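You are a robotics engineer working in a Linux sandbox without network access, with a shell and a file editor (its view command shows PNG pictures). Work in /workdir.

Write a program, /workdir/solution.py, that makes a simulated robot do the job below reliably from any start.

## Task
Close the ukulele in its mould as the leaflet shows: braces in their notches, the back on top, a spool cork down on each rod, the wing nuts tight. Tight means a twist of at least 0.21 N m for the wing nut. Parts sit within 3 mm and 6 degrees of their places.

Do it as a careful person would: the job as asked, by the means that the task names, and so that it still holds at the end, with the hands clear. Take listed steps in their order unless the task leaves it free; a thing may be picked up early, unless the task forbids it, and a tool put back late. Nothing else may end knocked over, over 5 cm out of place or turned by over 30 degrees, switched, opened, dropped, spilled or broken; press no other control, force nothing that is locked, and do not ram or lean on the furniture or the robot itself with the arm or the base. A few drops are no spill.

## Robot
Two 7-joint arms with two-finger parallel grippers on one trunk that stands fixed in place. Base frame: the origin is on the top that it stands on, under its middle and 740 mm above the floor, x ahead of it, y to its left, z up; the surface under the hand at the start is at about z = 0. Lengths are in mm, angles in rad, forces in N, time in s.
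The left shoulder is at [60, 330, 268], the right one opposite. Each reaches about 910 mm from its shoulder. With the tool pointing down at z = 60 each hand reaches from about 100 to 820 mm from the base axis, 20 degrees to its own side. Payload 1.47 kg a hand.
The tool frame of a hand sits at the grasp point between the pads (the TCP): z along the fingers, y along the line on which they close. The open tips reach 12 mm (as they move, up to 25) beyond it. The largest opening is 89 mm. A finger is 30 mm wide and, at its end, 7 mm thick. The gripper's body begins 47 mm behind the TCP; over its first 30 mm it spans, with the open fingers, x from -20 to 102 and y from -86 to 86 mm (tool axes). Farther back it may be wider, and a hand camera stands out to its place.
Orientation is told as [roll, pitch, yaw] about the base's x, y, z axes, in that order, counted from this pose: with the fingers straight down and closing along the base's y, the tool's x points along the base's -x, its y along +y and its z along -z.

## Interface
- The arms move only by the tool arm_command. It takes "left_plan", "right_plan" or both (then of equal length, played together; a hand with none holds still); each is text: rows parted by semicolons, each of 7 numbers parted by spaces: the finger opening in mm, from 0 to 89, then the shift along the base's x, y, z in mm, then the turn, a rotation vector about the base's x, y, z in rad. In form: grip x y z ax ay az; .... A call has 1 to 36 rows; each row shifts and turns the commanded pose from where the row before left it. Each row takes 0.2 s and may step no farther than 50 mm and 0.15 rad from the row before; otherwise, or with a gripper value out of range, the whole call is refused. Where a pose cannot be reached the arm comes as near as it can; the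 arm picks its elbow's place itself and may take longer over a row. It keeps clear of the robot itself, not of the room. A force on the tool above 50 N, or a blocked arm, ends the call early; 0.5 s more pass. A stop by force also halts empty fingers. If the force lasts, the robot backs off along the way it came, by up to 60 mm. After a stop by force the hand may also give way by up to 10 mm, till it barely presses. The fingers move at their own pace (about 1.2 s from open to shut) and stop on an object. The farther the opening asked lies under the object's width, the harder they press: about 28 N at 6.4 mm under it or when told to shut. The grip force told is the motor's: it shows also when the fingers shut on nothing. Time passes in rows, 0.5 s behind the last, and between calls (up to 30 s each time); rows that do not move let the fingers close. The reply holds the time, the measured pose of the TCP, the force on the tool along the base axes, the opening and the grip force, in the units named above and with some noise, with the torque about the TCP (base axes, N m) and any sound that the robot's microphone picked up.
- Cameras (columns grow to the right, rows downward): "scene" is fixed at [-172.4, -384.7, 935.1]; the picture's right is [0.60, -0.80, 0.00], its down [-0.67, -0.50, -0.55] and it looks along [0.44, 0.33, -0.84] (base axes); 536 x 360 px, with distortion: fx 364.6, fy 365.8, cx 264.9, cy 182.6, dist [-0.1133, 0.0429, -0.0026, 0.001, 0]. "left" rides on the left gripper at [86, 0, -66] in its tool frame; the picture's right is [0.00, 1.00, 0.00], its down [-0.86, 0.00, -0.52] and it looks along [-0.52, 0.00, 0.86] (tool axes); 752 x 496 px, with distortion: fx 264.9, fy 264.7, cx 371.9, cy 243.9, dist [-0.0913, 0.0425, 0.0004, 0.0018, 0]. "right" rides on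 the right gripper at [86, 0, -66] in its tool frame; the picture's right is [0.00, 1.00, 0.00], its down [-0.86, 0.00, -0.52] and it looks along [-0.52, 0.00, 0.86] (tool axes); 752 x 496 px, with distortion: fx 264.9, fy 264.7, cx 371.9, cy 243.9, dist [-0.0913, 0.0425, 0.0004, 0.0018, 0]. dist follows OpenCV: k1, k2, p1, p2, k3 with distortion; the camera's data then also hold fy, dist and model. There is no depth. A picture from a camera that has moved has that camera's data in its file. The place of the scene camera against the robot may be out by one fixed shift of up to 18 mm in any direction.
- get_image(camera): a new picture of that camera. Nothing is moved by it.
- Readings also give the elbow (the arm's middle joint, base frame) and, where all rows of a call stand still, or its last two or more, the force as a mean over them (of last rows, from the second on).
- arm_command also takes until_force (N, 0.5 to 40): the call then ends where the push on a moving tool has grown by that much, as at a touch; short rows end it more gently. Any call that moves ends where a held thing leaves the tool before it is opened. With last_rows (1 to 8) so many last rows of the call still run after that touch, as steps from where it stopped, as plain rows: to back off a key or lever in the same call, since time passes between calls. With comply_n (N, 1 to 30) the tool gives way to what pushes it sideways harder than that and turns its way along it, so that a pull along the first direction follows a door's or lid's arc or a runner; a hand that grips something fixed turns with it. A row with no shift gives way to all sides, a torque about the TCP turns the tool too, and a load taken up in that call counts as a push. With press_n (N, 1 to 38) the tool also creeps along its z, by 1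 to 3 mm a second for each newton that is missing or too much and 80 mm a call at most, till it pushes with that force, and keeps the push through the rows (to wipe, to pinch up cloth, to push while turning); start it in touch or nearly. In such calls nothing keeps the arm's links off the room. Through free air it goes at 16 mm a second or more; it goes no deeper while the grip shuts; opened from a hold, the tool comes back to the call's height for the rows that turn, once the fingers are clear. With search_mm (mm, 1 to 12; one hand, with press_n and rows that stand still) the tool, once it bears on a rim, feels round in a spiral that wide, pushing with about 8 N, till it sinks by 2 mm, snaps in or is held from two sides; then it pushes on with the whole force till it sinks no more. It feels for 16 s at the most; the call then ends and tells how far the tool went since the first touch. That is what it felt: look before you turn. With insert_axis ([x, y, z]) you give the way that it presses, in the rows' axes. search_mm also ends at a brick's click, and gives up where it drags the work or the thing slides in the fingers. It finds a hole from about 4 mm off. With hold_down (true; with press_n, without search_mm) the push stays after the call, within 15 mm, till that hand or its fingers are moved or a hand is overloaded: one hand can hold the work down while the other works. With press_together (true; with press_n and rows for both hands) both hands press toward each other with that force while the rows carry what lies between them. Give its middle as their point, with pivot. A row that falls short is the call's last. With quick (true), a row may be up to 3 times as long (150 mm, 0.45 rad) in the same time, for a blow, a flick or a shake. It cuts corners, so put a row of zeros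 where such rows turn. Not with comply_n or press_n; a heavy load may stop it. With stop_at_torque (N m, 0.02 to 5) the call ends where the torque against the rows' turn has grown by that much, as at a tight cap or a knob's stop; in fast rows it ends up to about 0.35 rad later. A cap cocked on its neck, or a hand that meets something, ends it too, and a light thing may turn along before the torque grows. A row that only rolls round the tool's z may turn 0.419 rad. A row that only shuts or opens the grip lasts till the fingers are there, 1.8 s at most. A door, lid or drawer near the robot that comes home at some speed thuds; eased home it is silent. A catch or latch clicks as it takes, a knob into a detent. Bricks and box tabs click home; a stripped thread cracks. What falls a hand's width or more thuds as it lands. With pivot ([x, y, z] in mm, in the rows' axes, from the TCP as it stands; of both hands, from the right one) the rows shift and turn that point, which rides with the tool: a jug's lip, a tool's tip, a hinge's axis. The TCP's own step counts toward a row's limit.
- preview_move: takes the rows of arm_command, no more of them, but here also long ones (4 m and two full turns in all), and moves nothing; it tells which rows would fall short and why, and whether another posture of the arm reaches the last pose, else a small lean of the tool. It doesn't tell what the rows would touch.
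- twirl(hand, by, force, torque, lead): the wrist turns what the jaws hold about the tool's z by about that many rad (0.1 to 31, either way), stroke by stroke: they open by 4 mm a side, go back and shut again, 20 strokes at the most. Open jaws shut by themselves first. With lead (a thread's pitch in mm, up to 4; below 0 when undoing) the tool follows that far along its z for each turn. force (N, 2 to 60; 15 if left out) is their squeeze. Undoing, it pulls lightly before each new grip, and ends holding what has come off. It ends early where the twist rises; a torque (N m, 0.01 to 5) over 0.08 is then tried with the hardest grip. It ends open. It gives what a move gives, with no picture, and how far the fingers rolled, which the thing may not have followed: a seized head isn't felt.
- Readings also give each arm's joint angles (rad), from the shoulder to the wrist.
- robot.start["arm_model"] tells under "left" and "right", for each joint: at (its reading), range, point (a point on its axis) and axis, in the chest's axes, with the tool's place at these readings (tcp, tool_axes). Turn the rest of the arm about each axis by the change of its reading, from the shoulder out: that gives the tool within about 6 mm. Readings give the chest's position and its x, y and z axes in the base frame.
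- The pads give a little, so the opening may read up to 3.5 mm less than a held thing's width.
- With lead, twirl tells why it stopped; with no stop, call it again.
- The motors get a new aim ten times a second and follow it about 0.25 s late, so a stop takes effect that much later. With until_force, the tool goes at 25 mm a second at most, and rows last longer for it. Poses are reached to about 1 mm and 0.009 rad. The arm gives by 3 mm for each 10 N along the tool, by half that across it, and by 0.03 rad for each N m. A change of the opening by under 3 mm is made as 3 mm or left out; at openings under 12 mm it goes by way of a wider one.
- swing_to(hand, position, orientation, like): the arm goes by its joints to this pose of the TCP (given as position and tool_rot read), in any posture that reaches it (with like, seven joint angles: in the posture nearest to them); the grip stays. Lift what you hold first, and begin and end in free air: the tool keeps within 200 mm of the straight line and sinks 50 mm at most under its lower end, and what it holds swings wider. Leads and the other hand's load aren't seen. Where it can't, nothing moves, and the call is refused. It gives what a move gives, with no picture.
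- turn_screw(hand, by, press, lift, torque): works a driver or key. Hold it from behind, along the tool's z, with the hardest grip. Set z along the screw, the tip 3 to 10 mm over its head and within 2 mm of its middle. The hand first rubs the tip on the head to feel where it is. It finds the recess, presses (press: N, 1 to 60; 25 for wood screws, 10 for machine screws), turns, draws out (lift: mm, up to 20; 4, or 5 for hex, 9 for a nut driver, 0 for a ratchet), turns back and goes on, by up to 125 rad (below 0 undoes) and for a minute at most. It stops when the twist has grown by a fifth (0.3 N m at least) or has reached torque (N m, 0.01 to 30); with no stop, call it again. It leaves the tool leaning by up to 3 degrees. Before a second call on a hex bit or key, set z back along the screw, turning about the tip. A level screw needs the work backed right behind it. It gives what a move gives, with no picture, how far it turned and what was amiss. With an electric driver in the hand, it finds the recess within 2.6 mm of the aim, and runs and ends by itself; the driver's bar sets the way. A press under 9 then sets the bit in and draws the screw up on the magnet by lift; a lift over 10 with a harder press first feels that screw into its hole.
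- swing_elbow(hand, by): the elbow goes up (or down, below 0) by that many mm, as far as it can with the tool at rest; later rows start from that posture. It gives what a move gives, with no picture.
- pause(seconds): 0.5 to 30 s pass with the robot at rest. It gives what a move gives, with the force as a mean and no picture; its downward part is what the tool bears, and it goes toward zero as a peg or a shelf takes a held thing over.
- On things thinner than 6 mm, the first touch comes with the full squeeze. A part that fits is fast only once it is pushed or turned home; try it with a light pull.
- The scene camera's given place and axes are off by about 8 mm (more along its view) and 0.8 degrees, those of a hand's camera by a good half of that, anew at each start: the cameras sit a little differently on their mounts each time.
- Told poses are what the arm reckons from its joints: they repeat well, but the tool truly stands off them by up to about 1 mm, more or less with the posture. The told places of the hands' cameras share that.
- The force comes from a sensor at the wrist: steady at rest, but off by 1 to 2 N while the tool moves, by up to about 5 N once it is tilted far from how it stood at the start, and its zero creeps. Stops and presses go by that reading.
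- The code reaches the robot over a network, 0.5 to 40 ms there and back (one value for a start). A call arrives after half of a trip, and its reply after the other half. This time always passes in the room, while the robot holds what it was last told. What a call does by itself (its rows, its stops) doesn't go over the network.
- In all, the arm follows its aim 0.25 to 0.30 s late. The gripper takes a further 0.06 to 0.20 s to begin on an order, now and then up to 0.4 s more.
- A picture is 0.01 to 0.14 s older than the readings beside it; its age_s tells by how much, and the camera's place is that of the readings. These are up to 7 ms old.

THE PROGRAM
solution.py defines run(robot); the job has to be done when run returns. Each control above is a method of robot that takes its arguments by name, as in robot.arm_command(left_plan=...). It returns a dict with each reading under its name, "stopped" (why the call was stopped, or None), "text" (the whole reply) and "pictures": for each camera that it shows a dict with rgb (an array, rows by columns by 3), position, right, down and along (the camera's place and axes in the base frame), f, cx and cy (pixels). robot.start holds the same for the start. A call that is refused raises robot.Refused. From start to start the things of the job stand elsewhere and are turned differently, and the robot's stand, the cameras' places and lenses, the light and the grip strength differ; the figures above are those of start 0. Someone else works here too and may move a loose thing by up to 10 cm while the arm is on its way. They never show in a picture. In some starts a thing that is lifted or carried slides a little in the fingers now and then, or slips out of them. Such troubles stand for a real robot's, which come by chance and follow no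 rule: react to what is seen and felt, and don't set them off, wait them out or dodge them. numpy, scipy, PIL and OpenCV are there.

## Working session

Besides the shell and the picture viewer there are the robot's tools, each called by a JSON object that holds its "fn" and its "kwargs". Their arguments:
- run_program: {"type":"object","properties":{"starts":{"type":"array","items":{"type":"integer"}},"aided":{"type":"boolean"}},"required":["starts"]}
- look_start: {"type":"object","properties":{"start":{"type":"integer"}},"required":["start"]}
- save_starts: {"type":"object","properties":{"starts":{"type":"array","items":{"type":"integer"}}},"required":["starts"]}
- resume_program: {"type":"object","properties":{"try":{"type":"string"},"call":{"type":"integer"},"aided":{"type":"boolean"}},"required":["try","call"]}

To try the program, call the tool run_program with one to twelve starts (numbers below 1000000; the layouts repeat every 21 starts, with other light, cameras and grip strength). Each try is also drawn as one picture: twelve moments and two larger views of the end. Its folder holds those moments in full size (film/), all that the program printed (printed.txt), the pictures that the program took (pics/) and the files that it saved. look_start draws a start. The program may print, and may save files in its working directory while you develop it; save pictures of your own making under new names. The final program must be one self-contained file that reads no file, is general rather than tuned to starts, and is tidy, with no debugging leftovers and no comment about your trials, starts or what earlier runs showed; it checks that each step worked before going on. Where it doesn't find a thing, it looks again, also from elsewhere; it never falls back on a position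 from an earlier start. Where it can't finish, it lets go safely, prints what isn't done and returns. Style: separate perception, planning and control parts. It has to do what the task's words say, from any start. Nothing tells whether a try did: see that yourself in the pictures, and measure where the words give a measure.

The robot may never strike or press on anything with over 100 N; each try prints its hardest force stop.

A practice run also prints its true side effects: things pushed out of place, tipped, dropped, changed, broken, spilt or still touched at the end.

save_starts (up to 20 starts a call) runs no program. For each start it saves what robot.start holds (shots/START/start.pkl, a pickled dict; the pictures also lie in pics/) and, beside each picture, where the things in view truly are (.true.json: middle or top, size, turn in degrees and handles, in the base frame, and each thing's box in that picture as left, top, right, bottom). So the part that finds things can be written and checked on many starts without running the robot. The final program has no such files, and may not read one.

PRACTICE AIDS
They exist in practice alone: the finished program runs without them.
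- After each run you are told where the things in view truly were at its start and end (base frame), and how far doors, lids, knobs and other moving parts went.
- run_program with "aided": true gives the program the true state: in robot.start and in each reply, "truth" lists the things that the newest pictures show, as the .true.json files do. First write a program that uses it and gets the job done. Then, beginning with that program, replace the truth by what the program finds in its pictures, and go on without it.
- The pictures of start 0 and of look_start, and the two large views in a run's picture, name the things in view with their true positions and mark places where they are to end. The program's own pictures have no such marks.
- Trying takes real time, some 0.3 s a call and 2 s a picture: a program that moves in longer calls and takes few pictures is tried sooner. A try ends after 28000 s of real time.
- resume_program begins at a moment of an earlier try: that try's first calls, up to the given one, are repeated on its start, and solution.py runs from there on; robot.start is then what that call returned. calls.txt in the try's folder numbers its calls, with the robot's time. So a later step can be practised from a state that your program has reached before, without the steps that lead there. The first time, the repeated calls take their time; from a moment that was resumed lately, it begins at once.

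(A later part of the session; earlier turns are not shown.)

```bash
cd /workdir; cat src/80_job.py; for f in mk.sh rec.py am2.py x4.py mkres.py lg.py dry.py load.py cl.py sv.py ed.py tr.py; do echo "#### $f"; cat dev/$f; done
```

```text
# ======================================================================================
# Control: the job
# ======================================================================================

class Job:
    """Fills the seats step by step. Each move is planned anew from what is known at that time."""

    PATIENCE = 14  # so many troubles in a row end the job

    def __init__(self, robot):
        self.rig = Rig(robot)
        self.steps = seats_by_step()
        self.shunned = []

    def planner(self, seats):
        rig = self.rig
        return Planner([rig.lone_mover(hand) for hand in rig.hands], rig.mould, rig.floor, seats, rig.on_mat,
                       self.shunned)

    def loose_parts(self, seats):
        seated = [seat.part for step in self.steps for seat in step]
        return [part for part in self.rig.parts if part not in seated and any(seat.kind is part.kind for seat in seats)]

    def deliver(self, hand, delivery):
        if delivery.passed:
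            pass_on(self.rig, hand, delivery)
            self.deliver(self.rig.other(hand), delivery.passed.delivery)
        elif delivery.laid:
            lay(self.rig, hand, delivery)
        elif delivery.seat.kind is NUT:
            screw_on(self.rig, hand, delivery)
        else:
            insert(self.rig, hand, delivery)

    def advance(self, seats):
        """One move toward filling one of the seats."""
        move = self.planner(seats).best_move(self.loose_parts(seats))
        if move is None:
            self.rig.look_for(seats[0].kind)
            return
        hand = self.rig.hand_of(move.reach)
        pick(self.rig, hand, move)
        self.deliver(hand, move.delivery)

    def recover(self):
        """Brings the hands into free air, and puts down what they still hold."""
        rig = self.rig
        for hand in rig.hands:
            if hand.held and hand.opening < 1.5:
                rig.lost.append((hand.held.kind, place(hand.pose) * (1, 1, 0)))
                hand.held = None
            if not hand.held and hand.grip == 0:
                hand.set_grip(WINGS_CLEAR)
            rig.back_out(hand)
        for hand in rig.hands:
            if hand.held:
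                planner = self.planner([seat for step in self.steps for seat in step if seat.part is None])
                mover = planner.movers[hand is rig.hands[1]]
                for relays in range(3):
                    delivery = planner.onto_bench(mover, hand.held.kind, hand.held.rest, hand.grasp, relays)
                    if delivery:
                        lay(rig, hand, delivery)
                        break

    def work(self):
        troubles, upset = 0, False
        for step in self.steps:
            while seats := [seat for seat in step if seat.part is None]:
                try:
                    if upset:
                        self.recover()
                        upset = False
                    while self.rig.lost:
                        self.rig.look_for(*self.rig.lost.pop())
                    self.advance(seats)
                    troubles *= all(seat.part is None for seat in seats)
                except Trouble as trouble:
                    print(f'{trouble}')
                    troubles, upset = troubles + 1, True
                    if troubles > self.PATIENCE:
                        raise

    def retire(self):
        over_mould = np.array([(*place(self.rig.mould)[:2], z, 160) for z in (100, 300)])
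        for hand in self.rig.hands:
            self.rig.make_way(hand, over_mould, 30)


def run(robot):
    job = Job(robot)
    try:
        job.rig.explore()
        job.work()
        job.retire()
    except Trouble as trouble:
        print(f'Giving up: {trouble}')
    left = [seat.kind.name for step in job.steps for seat in step if seat.part is None]
    print('Not in place: ' + ', '.join(left) if left else 'The ukulele is closed and clamped.')
#### mk.sh
#!/bin/sh
# usage: mk.sh [extra.py]
cat src/*.py $1 dev/am2.py dev/rec.py > solution.py; python3 -m py_compile solution.py
#### rec.py
# ---- development recorder (not part of the final program) ----
import pickle as _pk, time as _tm, traceback as _tb
class _Rec:
    def __init__(s, robot):
        s._r = robot; s.Refused = robot.Refused; s.start = dict(robot.start); s.log = []
        if 'arm_model' not in s.start: s.start.update(_pk.loads(_AM))
        s.log.append(('start', {}, s._slim(s.start), _tm.time()))
    def _slim(s, r):
        r = dict(r)
        if r.get('pictures'): r['pictures'] = {k: {**{a: b for a, b in v.items() if a != 'rgb'}, 'sum': int(v['rgb'].sum())} for k, v in r['pictures'].items()}
        return r
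    def __getattr__(s, name):
        def call(**kw):
            try: r = getattr(s._r, name)(**kw)
            except s.Refused as e:
                s.log.append((name, kw, {'refused': str(e)}, _tm.time())); raise
            s.log.append((name, kw, s._slim(r), _tm.time())); return r
        return call
    def note(s, **kw): s.log.append(('note', kw, {}, _tm.time()))
_run = run
def run(robot):
    rec = _Rec(robot)
    try: _run(rec)
    except Exception: print(_tb.format_exc())
    finally: _pk.dump(rec.log, open('log.pkl', 'wb')); print('real s', round(_tm.time() - rec.log[0][3]), 'cpu', round(_tm.process_time()))
#### am2.py
_AM=b'\x80\x04\x95\xbc\x06\x00\x00\x00\x00\x00\x00}\x94\x8c\tarm_model\x94}\x94(\x8c\x04left\x94}\x94(\x8c\x02at\x94]\x94(G?\xe4\xfd\r\x06x\xc0\x05G\xbf\xd22"\x91\xfb?\xa7G\xbf\x97\xf3\x8cT6\xb8\xfaG@\x01\x0f<\xb3\xe5u:G\xbf{(\x0f\x12\xc2zcG?\xf4\xb4.\xdb\xb5\x9d\xdcG\xc0\x04\x0c\x88\xa4~\xcf\xeae\x8c\x05range\x94]\x94(]\x94(G\xc0\x08oD\x91)\x88\x90G@\x08oD\x91)\x88\x90e]\x94(G\xc0\x002V\xff\xc1\x15\xdfG@\x00y\xd5\xe4\xa3\x83\'e]\x94(G\xc0\x08oD\x91)\x88\x90G@\x08oD\x91)\x88\x90e]\x94(G\xbf\xaa\xce\xee\x0f<\xb3\xe5G@\tE\xbc\x01\xa3n/e]\x94(G\xc0\x08oD\x91)\x88\x90G@\x08oD\x91)\x88\x90e]\x94(G\xbf\xfa\x87i\xec,\xe4eG@\x08\xda\x80If{_e]\x94(G\xc0\x08oD\x91)\x88\x90G@\x08oD\x91)\x88\x90ee\x8c\x05point\x94]\x94(]\x94(G@N\x00\x00\x00\x00\x00\x00G@t\xa0\x00\x00\x00\x00\x00G\x00\x00\x00\x00\x00\x00\x00\x00e]\x94(G@N\x00\x00\x00\x00\x00\x00G@t\xa0\x00\x00\x00\x00\x00G\x00\x00\x00\x00\x00\x00\x00\x00e]\x94(G\xc0\x14ffffffG@w\xc1\x99\x99\x99\x99\x9aG@q\x94\xcc\xcc\xcc\xcc\xcde]\x94(G@A\xc0\x00\x00\x00\x00\x00G@u\xe6fffffG@r\x80\x00\x00\x00\x00\x00e]\x94(G@s\xe1\x99\x99\x99\x99\x9aG@a\xd6fffffG@qK33333e]\x94(G@s\xe1\x99\x99\x99\x99\x9aG@a\xd6fffffG@qK33333e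]\x94(G@w\xb333333G@Xl\xcc\xcc\xcc\xcc\xcdG@fvfffffee\x8c\x04axis\x94]\x94(]\x94(G\x00\x00\x00\x00\x00\x00\x00\x00G\x00\x00\x00\x00\x00\x00\x00\x00G\xbf\xf0\x00\x00\x00\x00\x00\x00e]\x94(G?\xe3\x84M\x01:\x92\xa3G?\xe9\\(\xf5\xc2\x8f\\G\x00\x00\x00\x00\x00\x00\x00\x00e]\x94(G?\xcctS\x8e\xf3MjG\xbf\xc5\xe6\x9a\xd4,<\x9fG\xbf\xee\xb6\xae}Vl\xf4e]\x94(G?\xe2\xf0\xd8D\xd0\x13\xa9G?\xe9\xca\xc0\x83\x12n\x98G\xbf{\x08\x9a\x02u%Fe]\x94(G\xbf\xe8\xc5m\\\xfa\xac\xdaG?\xe2C,\xa5zxlG?\xd1\x87\x93\xdd\x97\xf6+e]\x94(G?\xe2\xfd!\xff.H\xe9G?\xe9\xc1\xbd\xa5\x11\x9c\xe0G\xbf*6\xe2\xeb\x1cC-e]\x94(G?C\xa9*0U2aG\xbf*6\xe2\xeb\x1cC-G?\xf0\x00\x00\x00\x00\x00\x00ee\x8c\x06slides\x94]\x94(\x89\x89\x89\x89\x89\x89\x89e\x8c\x03tcp\x94]\x94(G@w\xb1\x99\x99\x99\x99\x9aG@Xl\xcc\xcc\xcc\xcc\xcdG@=\xe6fffffe\x8c\ttool_axes\x94]\x94(]\x94(G\xbf\xf0\x00\x00\x00\x00\x00\x00G\xbf*6\xe2\xeb\x1cC-G?C\xa9*0U2ae]\x94(G\xbf*6\xe2\xeb\x1cC-G?\xf0\x00\x00\x00\x00\x00\x00G?*6\xe2\xeb\x1cC-e]\x94(G\xbfC\xa9*0U2aG?*6\xe2\xeb\x1cC-G\xbf\xf0\x00\x00\x00\x00\x00\x00eeu\x8c\x05right\x94}\x94(h\x05]\x94(G?\xf6@9\xab\xf38qG\xbf\xe2\xa6\rEb\xe0\xa0G\xbf\xea\x05S&\x17\xc1\xbeG@\x01\x12\xd24\xeb\x9a\x17G\xbf\xda\x9b{\xf1\xe8\xe6\x08G?\xf7\x18\xd2^\xdd\x05)G\xc0\x03X\x05\xe5\xf3\x0e\x80eh\x07]\x94(]\x94(G\xc0\x08oD\x91)\x88\x90G@\x08oD\x91)\x88\x90e]\x94(G\xc0\x002V\xff\xc1\x15\xdfG@\x00y\xd5\xe4\xa3\x83\'e]\x94(G\xc0\x08oD\x91)\x88\x90G@\x08oD\x91)\x88\x90e]\x94(G\xbf\xaa\xce\xee\x0f<\xb3\xe5G@\tE\xbc\x01\xa3n/e]\x94(G\xc0\x08oD\x91)\x88\x90G@\x08oD\x91)\x88\x90e]\x94(G\xbf\xfa\x87i\xec,\xe4eG@\x08\xda\x80If{_e]\x94(G\xc0\x08oD\x91)\x88\x90G@\x08oD\x91)\x88\x90eeh\x10]\x94(]\x94(G@N\x00\x00\x00\x00\x00\x00G\xc0t\xa0\x00\x00\x00\x00\x00G\x00\x00\x00\x00\x00\x00\x00\x00e]\x94(G@N\x00\x00\x00\x00\x00\x00G\xc0t\xa0\x00\x00\x00\x00\x00G\x00\x00\x00\x00\x00\x00\x00\x00e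]\x94(G@?\x19\x99\x99\x99\x99\x9aG\xc0~\x89\x99\x99\x99\x99\x9aG@n\x96fffffe]\x94(G@R\x80\x00\x00\x00\x00\x00G\xc0}\x1c\xcc\xcc\xcc\xcc\xcdG@p\x88\x00\x00\x00\x00\x00e]\x94(G@vC33333G\xc0p(\x00\x00\x00\x00\x00G@r;33333e]\x94(G@vC33333G\xc0p(\x00\x00\x00\x00\x00G@r;33333e]\x94(G@y\xd4\xcc\xcc\xcc\xcc\xcdG\xc0j\x06fffffG@hVfffffeeh\x19]\x94(]\x94(G\x00\x00\x00\x00\x00\x00\x00\x00G\x00\x00\x00\x00\x00\x00\x00\x00G?\xf0\x00\x00\x00\x00\x00\x00e]\x94(G\xbf\xef{J#9\xc0\xecG?\xc6\xec\xbf\xb1[W?G\x00\x00\x00\x00\x00\x00\x00\x00e]\x94(G\xbf\xb97K\xc6\xa7\xef\x9eG\xbf\xe1S&\x17\xc1\xbd\xa5G?\xea\xb8Q\xeb\x85\x1e\xb8e]\x94(G\xbf\xe2(\xf5\xc2\x8f\\)G?\xe7\x08\x9a\x02u%FG?\xd9\x96R\xbd<6\x11e]\x94(G?\xe7\xcd5\xa8Xy>G?\xe5\x01:\x92\xa3\x05SG\xbf\xc0\'RT`\xaaee]\x94(G\xbf\xe5-w1\x8f\xc5\x05G?\xe7\xfd\x8a\xda\xb9\xf5ZG\xbfM}\xbfH\x7f\xcb\x92e]\x94(G?S\xa9*0U2aG\xbf*6\xe2\xeb\x1cC-G\xbf\xf0\x00\x00\x00\x00\x00\x00eeh"]\x94(\x89\x89\x89\x89\x89\x89\x89eh$]\x94(G@y\xd6fffffG\xc0j\t\x99\x99\x99\x99\x9aG@Fs33333eh&]\x94(]\x94(G\xbf\xf0\x00\x00\x00\x00\x00\x00G?:6\xe2\xeb\x1cC-G\xbfS\xa9*0U2ae]\x94(G?:6\xe2\xeb\x1cC-G?\xf0\x00\x00\x00\x00\x00\x00G\xbf*6\xe2\xeb\x1cC-e]\x94(G?S\xa9*0U2aG\xbf*6\xe2\xeb\x1cC-G\xbf\xf0\x00\x00\x00\x00\x00\x00eeuus.'
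#### x4.py
# ---- development hooks ----
import sys as _sys, zlib as _zl
_KINDS={k.name:k for k in BRACES+[BACK,SPOOL,NUT,BRACE_REST]}
def _pt(p): return p and (p.kind.name,p.pose.copy(),p.rest,float(p.belief))
def _snap(job):
    rig=job.rig; r=rig.hands[0].robot
    return dict(call=sum(l[0] not in('note','start') for l in r.log)+r.__dict__.get('base',0),mould=rig.mould,maps=_zl.compress(_pk.dumps((rig.bench.carved,rig.bench.mat_views>0))),parts=[_pt(p) for p in rig.parts],
      seats=[[s.part and rig.parts.index(s.part) for s in step] for step in job.steps],start=r.__dict__.get('first',r.log[0][2]),surveys=rig.surveys,
      hands={h.name:(h.camera.mount,h.camera.correction,h.camera.mat_colour,h.camera.frame,h.grip) for h in rig.hands},readings={k:v for k,v in rig.hands[0].readings.items() if k not in('pictures','truth')})
def _restore(robot,s):
    robot.start=dict(s['start']); robot.first=s['start']; robot.base=s['call']; job=Job(robot); rig=job.rig
    rig.hands[0].readings.update(s['readings']); rig.mould=s['mould']; rig.surveys=s['surveys']
    c,m=_pk.loads(_zl.decompress(s['maps'])); rig.bench.carved,rig.bench.mat_views=c,m.astype(np.uint8)
    rig.parts=[Part(_KINDS[k],T,r,b) for k,T,r,b in s['parts']]
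    for step,ii in zip(job.steps,s['seats']):
        for seat,i in zip(step,ii): seat.part=None if i is None else rig.parts[i]
    for h in rig.hands: c=h.camera; c.mount,c.correction,c.mat_colour,c.frame,h.grip=s['hands'][h.name]
    rig.update_space(); return job
_look=Rig.look
def _look2(self,hand):
    f=_sys._getframe(1); L=f.f_locals
    hand.robot.note(tag=f.f_code.co_name,held=_pt(hand.held),part=_pt(L.get('part')) if isinstance(L.get('part'),Part) else None,goal=L.get('goal'),pose=hand.pose)
    return _look(self,hand)
Rig.look=_look2
_adv=Job.advance
def _adv2(self,seats):
    self.rig.hands[0].robot.note(tag='snap',snap=_snap(self)); return _adv(self,seats)
Job.advance=_adv2
_pick=pick
def pick(rig,hand,move):
    d=move.delivery; what='%s%d %s %s c%.1f %s'%(move.part.kind.name,move.part.rest,place(move.part.pose)[:2].round().astype(int),hand.name[0],move.cost,'seat' if d.seat else 'pass' if d.passed else move.grasp.use)
    hand.robot.note(tag='move',what=what,grasp=move.grasp.tool,reach=move.reach.pose,to=d.reach.pose); _pick(rig,hand,move)
_print=print
def print(*a):
    f=_sys._getframe(1); job=f.f_locals.get('self') or f.f_locals.get('job')
    if isinstance(job,Job):
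        r=job.rig.hands[0]; r.robot.note(tag='print',text=' '.join(map(str,a))); a=('[%d]'%r.readings['time'],)+a
    _print(*a)
#### mkres.py
"""mkres.py RUN K [extra.py]: build a dev solution that resumes from snapshot K of a run"""
import sys,pickle,os
L=pickle.load(open(f'runs/{sys.argv[1]}/log.pkl','rb')); s=[l[1]['snap'] for l in L if l[0]=='note' and l[1].get('tag')=='snap'][int(sys.argv[2])]
open('dev/_res.py','w').write('_SNAP=%r\ndef run(robot):\n    job=_restore(robot,_pk.loads(_SNAP))\n    try: job.work(); job.retire()\n    except Trouble as t: print("Giving up",t)\n'%pickle.dumps(s))
os.system('sh dev/mk.sh "dev/x4.py dev/_res.py %s"'%' '.join(sys.argv[3:])); print('resume try runs/%s call %d'%(sys.argv[1],s['call']))
#### lg.py
"""lg.py RUN [t0 t1]: calls between two times; without times the moves"""
import sys,pickle,numpy as np,glob
np.set_printoptions(precision=1,suppress=True,linewidth=200)
L=pickle.load(open(glob.glob(f'/workdir/runs/{sys.argv[1]}*')[-1]+'/log.pkl','rb')); t=0; n=0; k=0
rng=[float(v) for v in sys.argv[2:4]]
for name,kw,r,_ in L:
    t=r.get('time',t); n+=name not in('note','start')
    on=rng and rng[0]<=t<=rng[1]
    if name=='note':
        if kw['tag']=='snap': k+=1
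        if kw['tag']=='move' and (on or not rng): print('%.0f snap%d %s'%(t,k-1,kw['what']))
        if kw['tag']=='print' and (on or not rng): print('%.0f   !! %s'%(t,kw['text']))
        if on and kw['tag'] not in('snap','move','print'): print('   look',kw['tag'],n+1)
    elif on and name!='get_image' and name!='start':
        if 'refused' in r: print(n,name,'REFUSED',r['refused'][:60]); continue
        h=kw.get('hand') or ('left' if 'left_plan' in kw else 'right'); s=''
        if name=='arm_command':
            R=np.array([x.split() for x in kw[h+'_plan'].split(';')],float); s='%d g%.0f d%s a%.2f '%(len(R),R[0,0],R[:,1:4].sum(0),R[:,6].sum())+' '.join('%s=%s'%(a[:5],b) for a,b in kw.items() if 'plan' not in a)
        print('%.1f %s %s %s -> %s y%.2f o%.1f F%s Tz%.2f %s'%(t,h[0],name[:3],s,np.array(r[h+'_position']),r[h+'_tool_rot'][2],r[h+'_opening'],np.array(r[h+'_contact_force']),r[h+'_ft_torque'][2],(r['stopped'] or '').split(':')[-1][:60]))
#### dry.py
"""dry.py N: runs the dev solution's job on a kinematic fake (no contact, stale pictures) to catch slips of the pen"""
import sys,pickle,importlib.util,numpy as np,glob,os,time
from scipy.spatial.transform import Rotation as Rot
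spec=importlib.util.spec_from_file_location('sol','/workdir/solution.py'); S=importlib.util.module_from_spec(spec); sys.modules['sol']=S; spec.loader.exec_module(S)
n=int(sys.argv[1])
class F:
    class Refused(Exception): pass
    def __init__(s):
        s.start=pickle.load(open(f'/workdir/shots/{n%21}/start.pkl','rb')); s.st={k:v for k,v in s.start.items() if k!='pictures'}; s.tw=0; s.calls=0
    def H(s,h): return [x for x in job.rig.hands if x.name==h][0]
    def put(s,h,T):
        s.st[h+'_position']=S.place(T); s.st[h+'_tool_rot']=Rot.from_matrix((T@S.POINTING_DOWN)[:3,:3]).as_euler('xyz')
    def swing_to(s,hand,position,orientation,like):
        s.st.update({hand+'_joint angles':like,hand+'_position':position,hand+'_tool_rot':orientation,'stopped':None}); return dict(s.st)
    def get_image(s,camera):
        H=s.H(camera); C=H.told_pose@H.camera.mount; return dict(pictures={camera:dict(s.start['pictures'][camera],position=C[:3,3],right=C[:3,0],down=C[:3,1],along=C[:3,2])})
    def arm_command(s,left_plan=None,right_plan=None,until_force=None,stop_at_torque=None,**kw):
        h='left' if left_plan else 'right'; H=s.H(h); rows=np.array([r.split() for r in (left_plan or right_plan).split(';')],float); T=H.told_pose; q=H.joints; s.st['stopped']=None
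        assert len(rows)<=36 and (S.norm(rows[:,1:4])<=50).all() and all(S.norm(r[4:])<=(.419 if abs(S.unit(r[4:])@T[:3,2])>.99 else .15) for r in rows),rows
        for r in rows:
            T=S.pose(S.place(T)+r[1:4],Rot.from_rotvec(r[4:]).as_matrix()@T[:3,:3]); Q=H.arm.postures(T,margin=0.02)
            if len(Q): q=Q[S.norm(Q-q).argmin()]
        f=sys._getframe(1); names={}
        while f: names[f.f_code.co_name]=f.f_locals; f=f.f_back
        if until_force and ('insert' in names or 'start_nut' in names or 'lay' in names): T=S.shift(z=4)@T; s.st['stopped']='force'
        if stop_at_torque and names.get('run_down',{}).get('stroke',9)>2: s.st['stopped']='torque'
        s.tw=s.tw+.03 if 'tighten' in names else 0
        s.st[h+'_ft_torque']=[0,0,s.tw]; s.st[h+'_mean force']=[0,0,-6 if rows[0,3]==2.5 else 0]
        g=rows[-1,0]
        if g>0: s.st[h+'_opening']=g
        elif 'close_on' in names: s.st[h+'_opening']=names['close_on']['grasp'].width
        elif not H.held: s.st[h+'_opening']=13.7
        s.put(h,T); s.st[h+'_joint angles']=q; return dict(s.st)
rob=S._Rec(F()); job=S.Job(rob); rig=job.rig
st=pickle.load(open(sorted(glob.glob(f'/workdir/runs/*_start{n}/state.pkl'))[-1],'rb'))
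rig.mould,rig.bench.carved,rig.bench.mat_views=st['mould'],st['carved'],st['mat_views']
rig.parts=[S.Part(S._KINDS[k],T,r) for k,T,r,b in st['parts']]
for p in rig.parts: rig.bench.take_out(p,[])
rig.update_space()
_fit=S.fit; S.fit=lambda *a,**k:_fit(*a,**k)*0; _ag=S.agreement; S.agreement=lambda *a,**k:_ag(*a,**k)*0+.9
t=time.time(); job.work(); job.retire(); print('calls',len([l for l in rob.log if l[0]!='note']),'pics',sum(l[0]=='get_image' for l in rob.log),round(time.time()-t),'s')
s=[l[1]['snap'] for l in rob.log if l[1].get('tag')=='snap'][3]; S._restore(S._Rec(F()),s); print(len(pickle.dumps(s)))
#### load.py
import pickle,cv2,numpy as np,sys,glob,os,importlib.util,json
np.set_printoptions(precision=2,suppress=True,linewidth=170)
def module(files=None):
    src=''.join(open(f).read() for f in (files or sorted(glob.glob('/workdir/src/*.py'))))
    open(f'/tmp/_all{os.getpid()}.py','w').write(src); os.replace(f'/tmp/_all{os.getpid()}.py','/workdir/dev/_all.py')
    spec=importlib.util.spec_from_file_location('sol','/workdir/dev/_all.py'); S=importlib.util.module_from_spec(spec); sys.modules['sol']=S; spec.loader.exec_module(S); return S
def load(run):
    """yields log entries with rgb restored"""
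    d='/workdir/runs/'+run; L=pickle.load(open(d+'/log.pkl','rb'))
    files={}
    for f in glob.glob(d+'/pics/*.png'):
        im=cv2.imread(f)[...,::-1]; files[int(im.sum())]=f
    for name,kw,r,t in L:
        for c,p in (r.get('pictures') or {}).items():
            f=files.get(p['sum'])
            if f: p['rgb']=cv2.imread(f)[...,::-1].copy(); p['file']=f
    return L
def shots(run):
    L=load(run); last={}; tag=None; out=[]
    for name,kw,r,t in L:
        if name=='note': tag=kw.get('tag'); continue
        last.update({k:v for k,v in r.items() if k not in('pictures','truth')})
        if name=='get_image': out.append(dict(cam=kw['camera'],data=r['pictures'][kw['camera']],tag=tag,last=dict(last),truth=r.get('truth')))
    return L[0][2],out
def truths(n):
    th={}
    for c in ('scene','left','right'):
        for x in json.load(open(f'/workdir/shots/{n}/pics/000_{c}.true.json'))['things']: th[(x['name'],tuple(x['centre']))]=x
    return list(th.values())
def toolpose(S,last,h): return S.tool_pose(last[h+'_position'],*last[h+'_tool_rot'][::-1])
def camera_of(S,v): return S.Camera(v[0]@v[1],v[2]) if len(v)==5 else S.Camera(*v[:3])
def pictures(S,run,cams=None):
    st,sh=shots(run); cams=cams or {h:S.Camera() for h in('left','right')}
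    arms={h:S.Arm(st['arm_model'][h],S.pose((0,0,268)),h=='left') for h in cams}; out=[]
    for s in sh:
        if s['cam']=='scene': continue
        b=[S.CAMERA_POST]
        for h in arms:
            m,T=arms[h].balls(np.array(s['last'][h+'_joint angles'])); B=np.c_[m,S.ARM_BALLS[:,4]]
            if h==s['cam']: b.append(B[arms[h].ball_links<5])
            else: t=S.tool_balls(s['last'][h+'_opening']); b+=[B,np.c_[S.carry(T,t[:,:3]),t[:,3]]]
        p=S.Picture(s['data'],cams[s['cam']],toolpose(S,s['last'],s['cam']),s['last'][s['cam']+'_opening'],np.vstack(b)); p.s=s; out.append(p)
    return cams,out
def overlay(S,p,items,sc=2):
    im=p.s['data']['rgb'][...,::-1].copy(); im[p.clear==0]//=2; im=cv2.resize(im,None,fx=sc,fy=sc,interpolation=cv2.INTER_CUBIC)
    for shape,T in items:
        pts,px,out,ti=S.edge_points(shape,p,S.inverse(p.pose)@T)
        if not len(pts): continue
        off,st=S.edge_offsets(p,px,out,ti,2)
        for a,o,s in zip(px,off,st): cv2.circle(im,tuple(np.rint((a+.5)*sc-.5).astype(int).tolist()),1 if sc>3 else 0,(0,255,0) if abs(o)<1.1 and s>.054 else (255,0,255),-1)
    return im
#### cl.py
"""close-up records of a run: recs(run) -> list of dicts with picture, note, truth"""
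import sys; sys.path.insert(0,'dev')
from sv import *
def part_of(t): return t and S.Part(KINDS[t[0]],t[1],t[2],t[3])
def recs(run,tags=None):
    d='/workdir/runs/'+run; L=pickle.load(open(d+'/log.pkl','rb'))
    cache=d+'/sums.pkl'
    if os.path.exists(cache): files=pickle.load(open(cache,'rb'))
    else:
        files={int(cv2.imread(f).sum()):f for f in glob.glob(d+'/pics/*.png')}; pickle.dump(files,open(cache,'wb'))
    snaps=[l[1]['snap'] for l in L if l[0]=='note' and l[1].get('tag')=='snap']; st=snaps[0]['start']
    cams={h:camera_of(S,v) for h,v in snaps[0]['hands'].items()}
    arms={h:S.Arm(st['arm_model'][h],S.pose((0,0,268)),h=='left') for h in cams}
    last={}; note=None; snap=None; move=None; out=[]
    for i,(name,kw,r,t) in enumerate(L):
        if name=='note':
            if kw['tag']=='snap': snap=kw['snap']
            elif kw['tag']=='move': move=kw
            elif kw['tag']!='print': note=kw
            continue
        last.update({k:v for k,v in r.items() if k not in('pictures','truth')})
        if name=='get_image' and note and (tags is None or note['tag'] in tags):
            out.append(Rec(i=i,L=L,cam=kw['camera'],data=r['pictures'][kw['camera']],note=note,last=dict(last),truth=r.get('truth'),snap=snap,move=move,files=files,cams=cams,arms=arms,run=run))
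    return out
def recal(run,R):
    """gives the records a calibration by the present code"""
    f=f'/workdir/runs/{run}/cal.pkl'
    if not os.path.exists(f):
        V=[r for r in recs(run,['view']) if r.snap is None]; out={}
        for h in('left','right'):
            c=V[0].cams[h]; c.mount=S.CAMERA_IN_TOOL.copy(); c.frame=np.eye(4); m=S.calibrate(c,[r.pic() for r in V if r.cam==h],R[-1].snap['mould']); out[h]=c.mount,m
        pickle.dump(out,open(f,'wb'))
    out=pickle.load(open(f,'rb'))
    for r in R: r.cams[r.cam].mount=out[r.cam][0]; r.cams[r.cam].frame=S.shift(z=-out[r.cam][1][2,3]); r.mould=r.cams[r.cam].frame@out[r.cam][1]; r.pose=r.cams[r.cam].frame@toolpose(S,r.last,r.cam)
    print(run,{h:(S.place(m).round(2).tolist(),round(S.heading(m),4)) for h,(c,m) in out.items()}); return R
class Rec:
    def __init__(s,**k): s.__dict__.update(k); s.held=part_of(s.note['held']); s.part=part_of(s.note['part']); s.pose=s.note['pose']; s.goal=s.note['goal']; s.tag=s.note['tag']; s.t=s.last['time']
    def pic(s):
        s.data['rgb']=cv2.imread(s.files[s.data['sum']])[...,::-1].copy(); b=[S.CAMERA_POST]
        for h in s.arms:
            m,T=s.arms[h].balls(np.array(s.last[h+'_joint angles'])); B=np.c_[m,S.ARM_BALLS[:,4]]
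            b+=[B[s.arms[h].ball_links<5]] if h==s.cam else [B,S.carry_balls(T,S.tool_balls(s.last[h+'_opening']))]
        p=S.Picture(s.data,s.cams[s.cam],toolpose(S,s.last,s.cam),s.last[s.cam+'_opening'],np.vstack(b)); p.s=dict(data=dict(s.data)); del s.data['rgb']; return p
    def after(s,pred):
        for name,kw,r,t in s.L[s.i+1:]:
            if name=='note' and kw['tag']=='snap': return
            if pred(name,kw,r): yield name,kw,r
def sheet(ims,cols,out):
    h=max(i.shape[0] for i in ims); w=max(i.shape[1] for i in ims); ims=[cv2.copyMakeBorder(i,0,h-i.shape[0],0,w-i.shape[1],0) for i in ims]
    while len(ims)%cols: ims.append(np.zeros_like(ims[0]))
    cv2.imwrite(out,np.vstack([np.hstack(ims[k:k+cols]) for k in range(0,len(ims),cols)]))
#### sv.py
"""survey replay: replay(run) -> rig with state, pictures"""
import sys,time; sys.path.insert(0,'dev')
from load import *
S=module()
KINDS={k.name:k for k in S.BRACES+[S.BACK,S.SPOOL,S.NUT,S.BRACE_REST]}
def runof(n): return sorted(g for g in glob.glob(f'/workdir/runs/*_start{n}') if os.path.exists(g+'/state.pkl'))[-1].split('/')[-1]
def alltruth(run):
    T={}
    for name,kw,r,t in pickle.load(open(f'/workdir/runs/{run}/log.pkl','rb')):
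        for x in r.get('truth') or []:
            if not any(k[0]==x['name'] and np.linalg.norm(np.subtract(k[1],x['centre']))<3 for k in T): T[(x['name'],tuple(x['centre']))]=x
    return list(T.values())
def prep(run):
    st=pickle.load(open(f'/workdir/runs/{run}/state.pkl','rb'))
    cams={h:S.Camera(*v[:3],v[3] if abs(v[3][0,3])<50 else S.shift(*S.place(st['mould'])-S.place(v[3]))) for h,v in st['hands'].items()}; cams,P=pictures(S,run,cams)
    return st,P
def crops(P,xyz,k=4,r=70,sc=4,items=()):
    Q=sorted((p for p in P if p.shows(p.project(np.array([xyz],float)))[0]),key=lambda p:np.linalg.norm(S.place(p.pose)-xyz))[:k]; out=[]
    for p in Q:
        u,v=(p.project(np.array([xyz],float))[0]*sc).astype(int); im=overlay(S,p,items,sc); im=cv2.copyMakeBorder(im,r*sc,r*sc,r*sc,r*sc,cv2.BORDER_CONSTANT); out.append(im[v:v+2*r*sc,u:u+2*r*sc])
    while len(out)<k: out.append(np.zeros((2*r*sc,2*r*sc,3),np.uint8))
    return np.hstack(out)
#### ed.py
def sub(p,a,b):
    p='/workdir/'+p; s=open(p).read(); assert s.count(a)==1,(p,s.count(a),a); open(p,'w').write(s.replace(a,b))
def between(p,a,b,new):
    p='/workdir/'+p; s=open(p).read(); i=s.index(a); j=s.index(b,i+1) if b else len(s); open(p,'w').write(s[:i]+new+s[j:])
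#### tr.py
import sys,pickle,numpy as np,glob
np.set_printoptions(precision=2,suppress=True,linewidth=200)
rec=[]
for run in sys.argv[1:]:
    L=pickle.load(open(f'/workdir/runs/{run}/log.pkl','rb')); aim={}; err={}; kind={}; last={}
    for name,kw,r,_ in L:
        if name not in('swing_to','arm_command') or 'refused' in r: continue
        h=kw.get('hand') or ('left' if 'left_plan' in kw else 'right'); m=np.array(r[h+'_position'])
        if name=='swing_to': aim[h]=np.array(kw['position']); k='swing'; d=np.zeros(3); n=0
        else:
            R=np.array([x.split() for x in kw[h+'_plan'].split(';')],float); d=R[:,1:4].sum(0); n=len(R)
            if h not in aim: aim[h]=m-d
            aim[h]=aim[h]+d; k='still' if not d.any() else 'turn' if abs(R[:,6].sum())>1 else ('down' if d[2]<-5 else 'up' if d[2]>5 else 'small')+('F' if 'until_force' in kw else '')
            if r['stopped']: aim[h]=m.copy(); k='stop'
        e=m-aim[h]; rec.append((run,r['time'],h,kind.get(h),k,err.get(h,e*0),e,d,np.linalg.norm(r[h+'_contact_force']),n,np.array(r[h+'_joint angles']))); err[h]=e; kind[h]=k
import collections
G=collections.defaultdict(list)
for x in rec:
    if x[8]<1.5 and x[1]<520: G[(x[3],x[4])].append(np.r_[x[5],x[6]])
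for k,v in G.items():
    v=np.array(v)
    if len(v)>5 and k[1]!='stop': print(k,len(v),'mean',v[:,3:].mean(0),'sd',v[:,3:].std(0),'sd change',(v[:,3:]-v[:,:3]).std(0),'max',abs(v[:,3:]).max(0))
for x in [x for x in rec if x[0]==sys.argv[1] and 259<x[1]<330]: print(x[1],x[2][0],x[4],x[9],x[7],'e',x[6])
```

```bash
cd /workdir; ls runs | tail -30; for r in runs/015*; do echo $r; cat $r/printed.txt | head -30; done; python3 dev/lg.py 015_start42
```

```text
012_start24
012_start25
012_start26
012_start27
012_start28
012_start29
012_start30
012_start31
012_start32
012_start33
013_start29
013_start30
013_start34
013_start35
013_start36
013_start37
013_start38
013_start39
013_start40
013_start41
013_start42
014_start24
014_start25
014_start35
014_start42
015_start24
015_start25
015_start35
015_start42
016_start35
runs/015_start24
[411] the spool does not go into its place
[588] the wing nut is not between the fingers
[649] the wing nut does not take on its thread
[702] the wing nut does not take on its thread
[749] the wing nut does not take on its thread
[797] the wing nut does not take on its thread
[844] the wing nut does not take on its thread
[891] the wing nut does not take on its thread
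[938] the wing nut does not take on its thread
[986] the wing nut does not take on its thread
[1033] the wing nut does not take on its thread
[1079] the wing nut does not take on its thread
[1126] the wing nut does not take on its thread
[1173] the wing nut does not take on its thread
[1221] the wing nut does not take on its thread
[1268] the wing nut does not take on its thread
[1268] Giving up: the wing nut does not take on its thread
[1268] Not in place: wing nut, wing nut, wing nut, wing nut, wing nut
real s 2241 cpu 72
runs/015_start25
[250] the fingers missed the back
[255] the back is not where it was
[504] arm_command was refused: row 1 steps farther than a row can; nothing moved
[551] the left hand fell short: None
[596] the wing nut does not take on its thread
[643] the wing nut does not take on its thread
[687] the wing nut does not take on its thread
[732] the wing nut does not take on its thread
[777] the wing nut does not take on its thread
[821] the wing nut does not take on its thread
[865] the wing nut does not take on its thread
[910] the wing nut does not take on its thread
[955] the wing nut does not take on its thread
[1000] the wing nut does not take on its thread
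[1045] the wing nut does not take on its thread
[1090] the wing nut does not take on its thread
[1136] the wing nut does not take on its thread
[1136] Giving up: the wing nut does not take on its thread
[1136] Not in place: wing nut, wing nut, wing nut, wing nut, wing nut
real s 2102 cpu 71
runs/015_start35
[135] the middle brace lies otherwise than planned
[173] no way for the left arm
[173] no way for the left arm
[173] no way for the left arm
[173] no way for the left arm
[173] no way for the left arm
[173] no way for the left arm
[173] no way for the left arm
[173] no way for the left arm
[173] no way for the left arm
[173] no way for the left arm
[173] no way for the left arm
[173] no way for the left arm
[173] no way for the left arm
[173] no way for the left arm
[173] no way for the left arm
[173] Giving up: no way for the left arm
[173] Not in place: long brace, short brace, back, spool, spool, spool, spool, spool, wing nut, wing nut, wing nut, wing nut, wing nut
real s 325 cpu 41
runs/015_start42
[372] the spool lies otherwise than planned
[553] the wing nut is not between the fingers
[628] the wing nut does not take on its thread
[680] the wing nut does not take on its thread
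[731] the wing nut does not take on its thread
[783] the wing nut does not take on its thread
[834] the wing nut does not take on its thread
[863] the right hand fell short: None
[915] the wing nut does not take on its thread
[967] the wing nut does not take on its thread
[1018] the wing nut does not take on its thread
[1070] the wing nut does not take on its thread
[1098] the right hand fell short: None
[1150] the wing nut does not take on its thread
[1202] the wing nut does not take on its thread
[1254] the wing nut does not take on its thread
[1254] Giving up: the wing nut does not take on its thread
[1254] Not in place: wing nut, wing nut, wing nut, wing nut, wing nut
real s 2244 cpu 73
105 snap0 short brace0 [ 78 180] r c1.7 seat
158 snap1 long brace0 [104  88] r c1.5 seat
176 snap2 middle brace0 [  65 -101] l c3.3 seat
238 snap3 back0 [324 328] l c1.7 seat
259 snap4 spool0 [ 391 -136] l c0.7 seat
294 snap5 spool0 [ 550 -240] r c1.3 seat
325 snap6 spool0 [ 245 -219] l c1.6 seat
368 snap7 spool0 [327 -84] l c2.4 seat
372   !! the spool lies otherwise than planned
375 snap8 spool0 [329 -86] r c1.8 seat
401 snap9 spool0 [-19 -84] l c4.3 seat
434 snap10 wing nut1 [ 198 -128] r c7.3 stand
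465 snap11 wing nut0 [ 496 -250] r c0.7 seat
553   !! the wing nut is not between the fingers
556 snap12 wing nut1 [ 248 -134] l c5.7 stand
580 snap13 wing nut0 [ 506 -210] r c0.5 seat
628   !! the wing nut does not take on its thread
642 snap14 wing nut0 [ 506 -210] r c0.5 seat
680   !! the wing nut does not take on its thread
694 snap15 wing nut0 [ 506 -210] r c0.5 seat
732   !! the wing nut does not take on its thread
745 snap16 wing nut0 [ 506 -210] r c0.5 seat
783   !! the wing nut does not take on its thread
797 snap17 wing nut0 [ 506 -210] r c0.5 seat
835   !! the wing nut does not take on its thread
848 snap18 wing nut0 [ 506 -210] r c0.5 seat
863   !! the right hand fell short: None
877 snap19 wing nut0 [ 506 -210] r c0.5 seat
915   !! the wing nut does not take on its thread
929 snap20 wing nut0 [ 506 -210] r c0.5 seat
967   !! the wing nut does not take on its thread
980 snap21 wing nut0 [ 506 -210] r c0.5 seat
1018   !! the wing nut does not take on its thread
1032 snap22 wing nut0 [ 506 -210] r c0.5 seat
1070   !! the wing nut does not take on its thread
1084 snap23 wing nut0 [ 506 -210] r c0.5 seat
1099   !! the right hand fell short: None
1113 snap24 wing nut0 [ 506 -210] r c0.5 seat
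1151   !! the wing nut does not take on its thread
1164 snap25 wing nut0 [ 506 -210] r c0.5 seat
1203   !! the wing nut does not take on its thread
1216 snap26 wing nut0 [ 506 -210] r c0.5 seat
1255   !! the wing nut does not take on its thread
1255   !! Giving up: the wing nut does not take on its thread
1255   !! Not in place: wing nut, wing nut, wing nut, wing nut, wing nut
```

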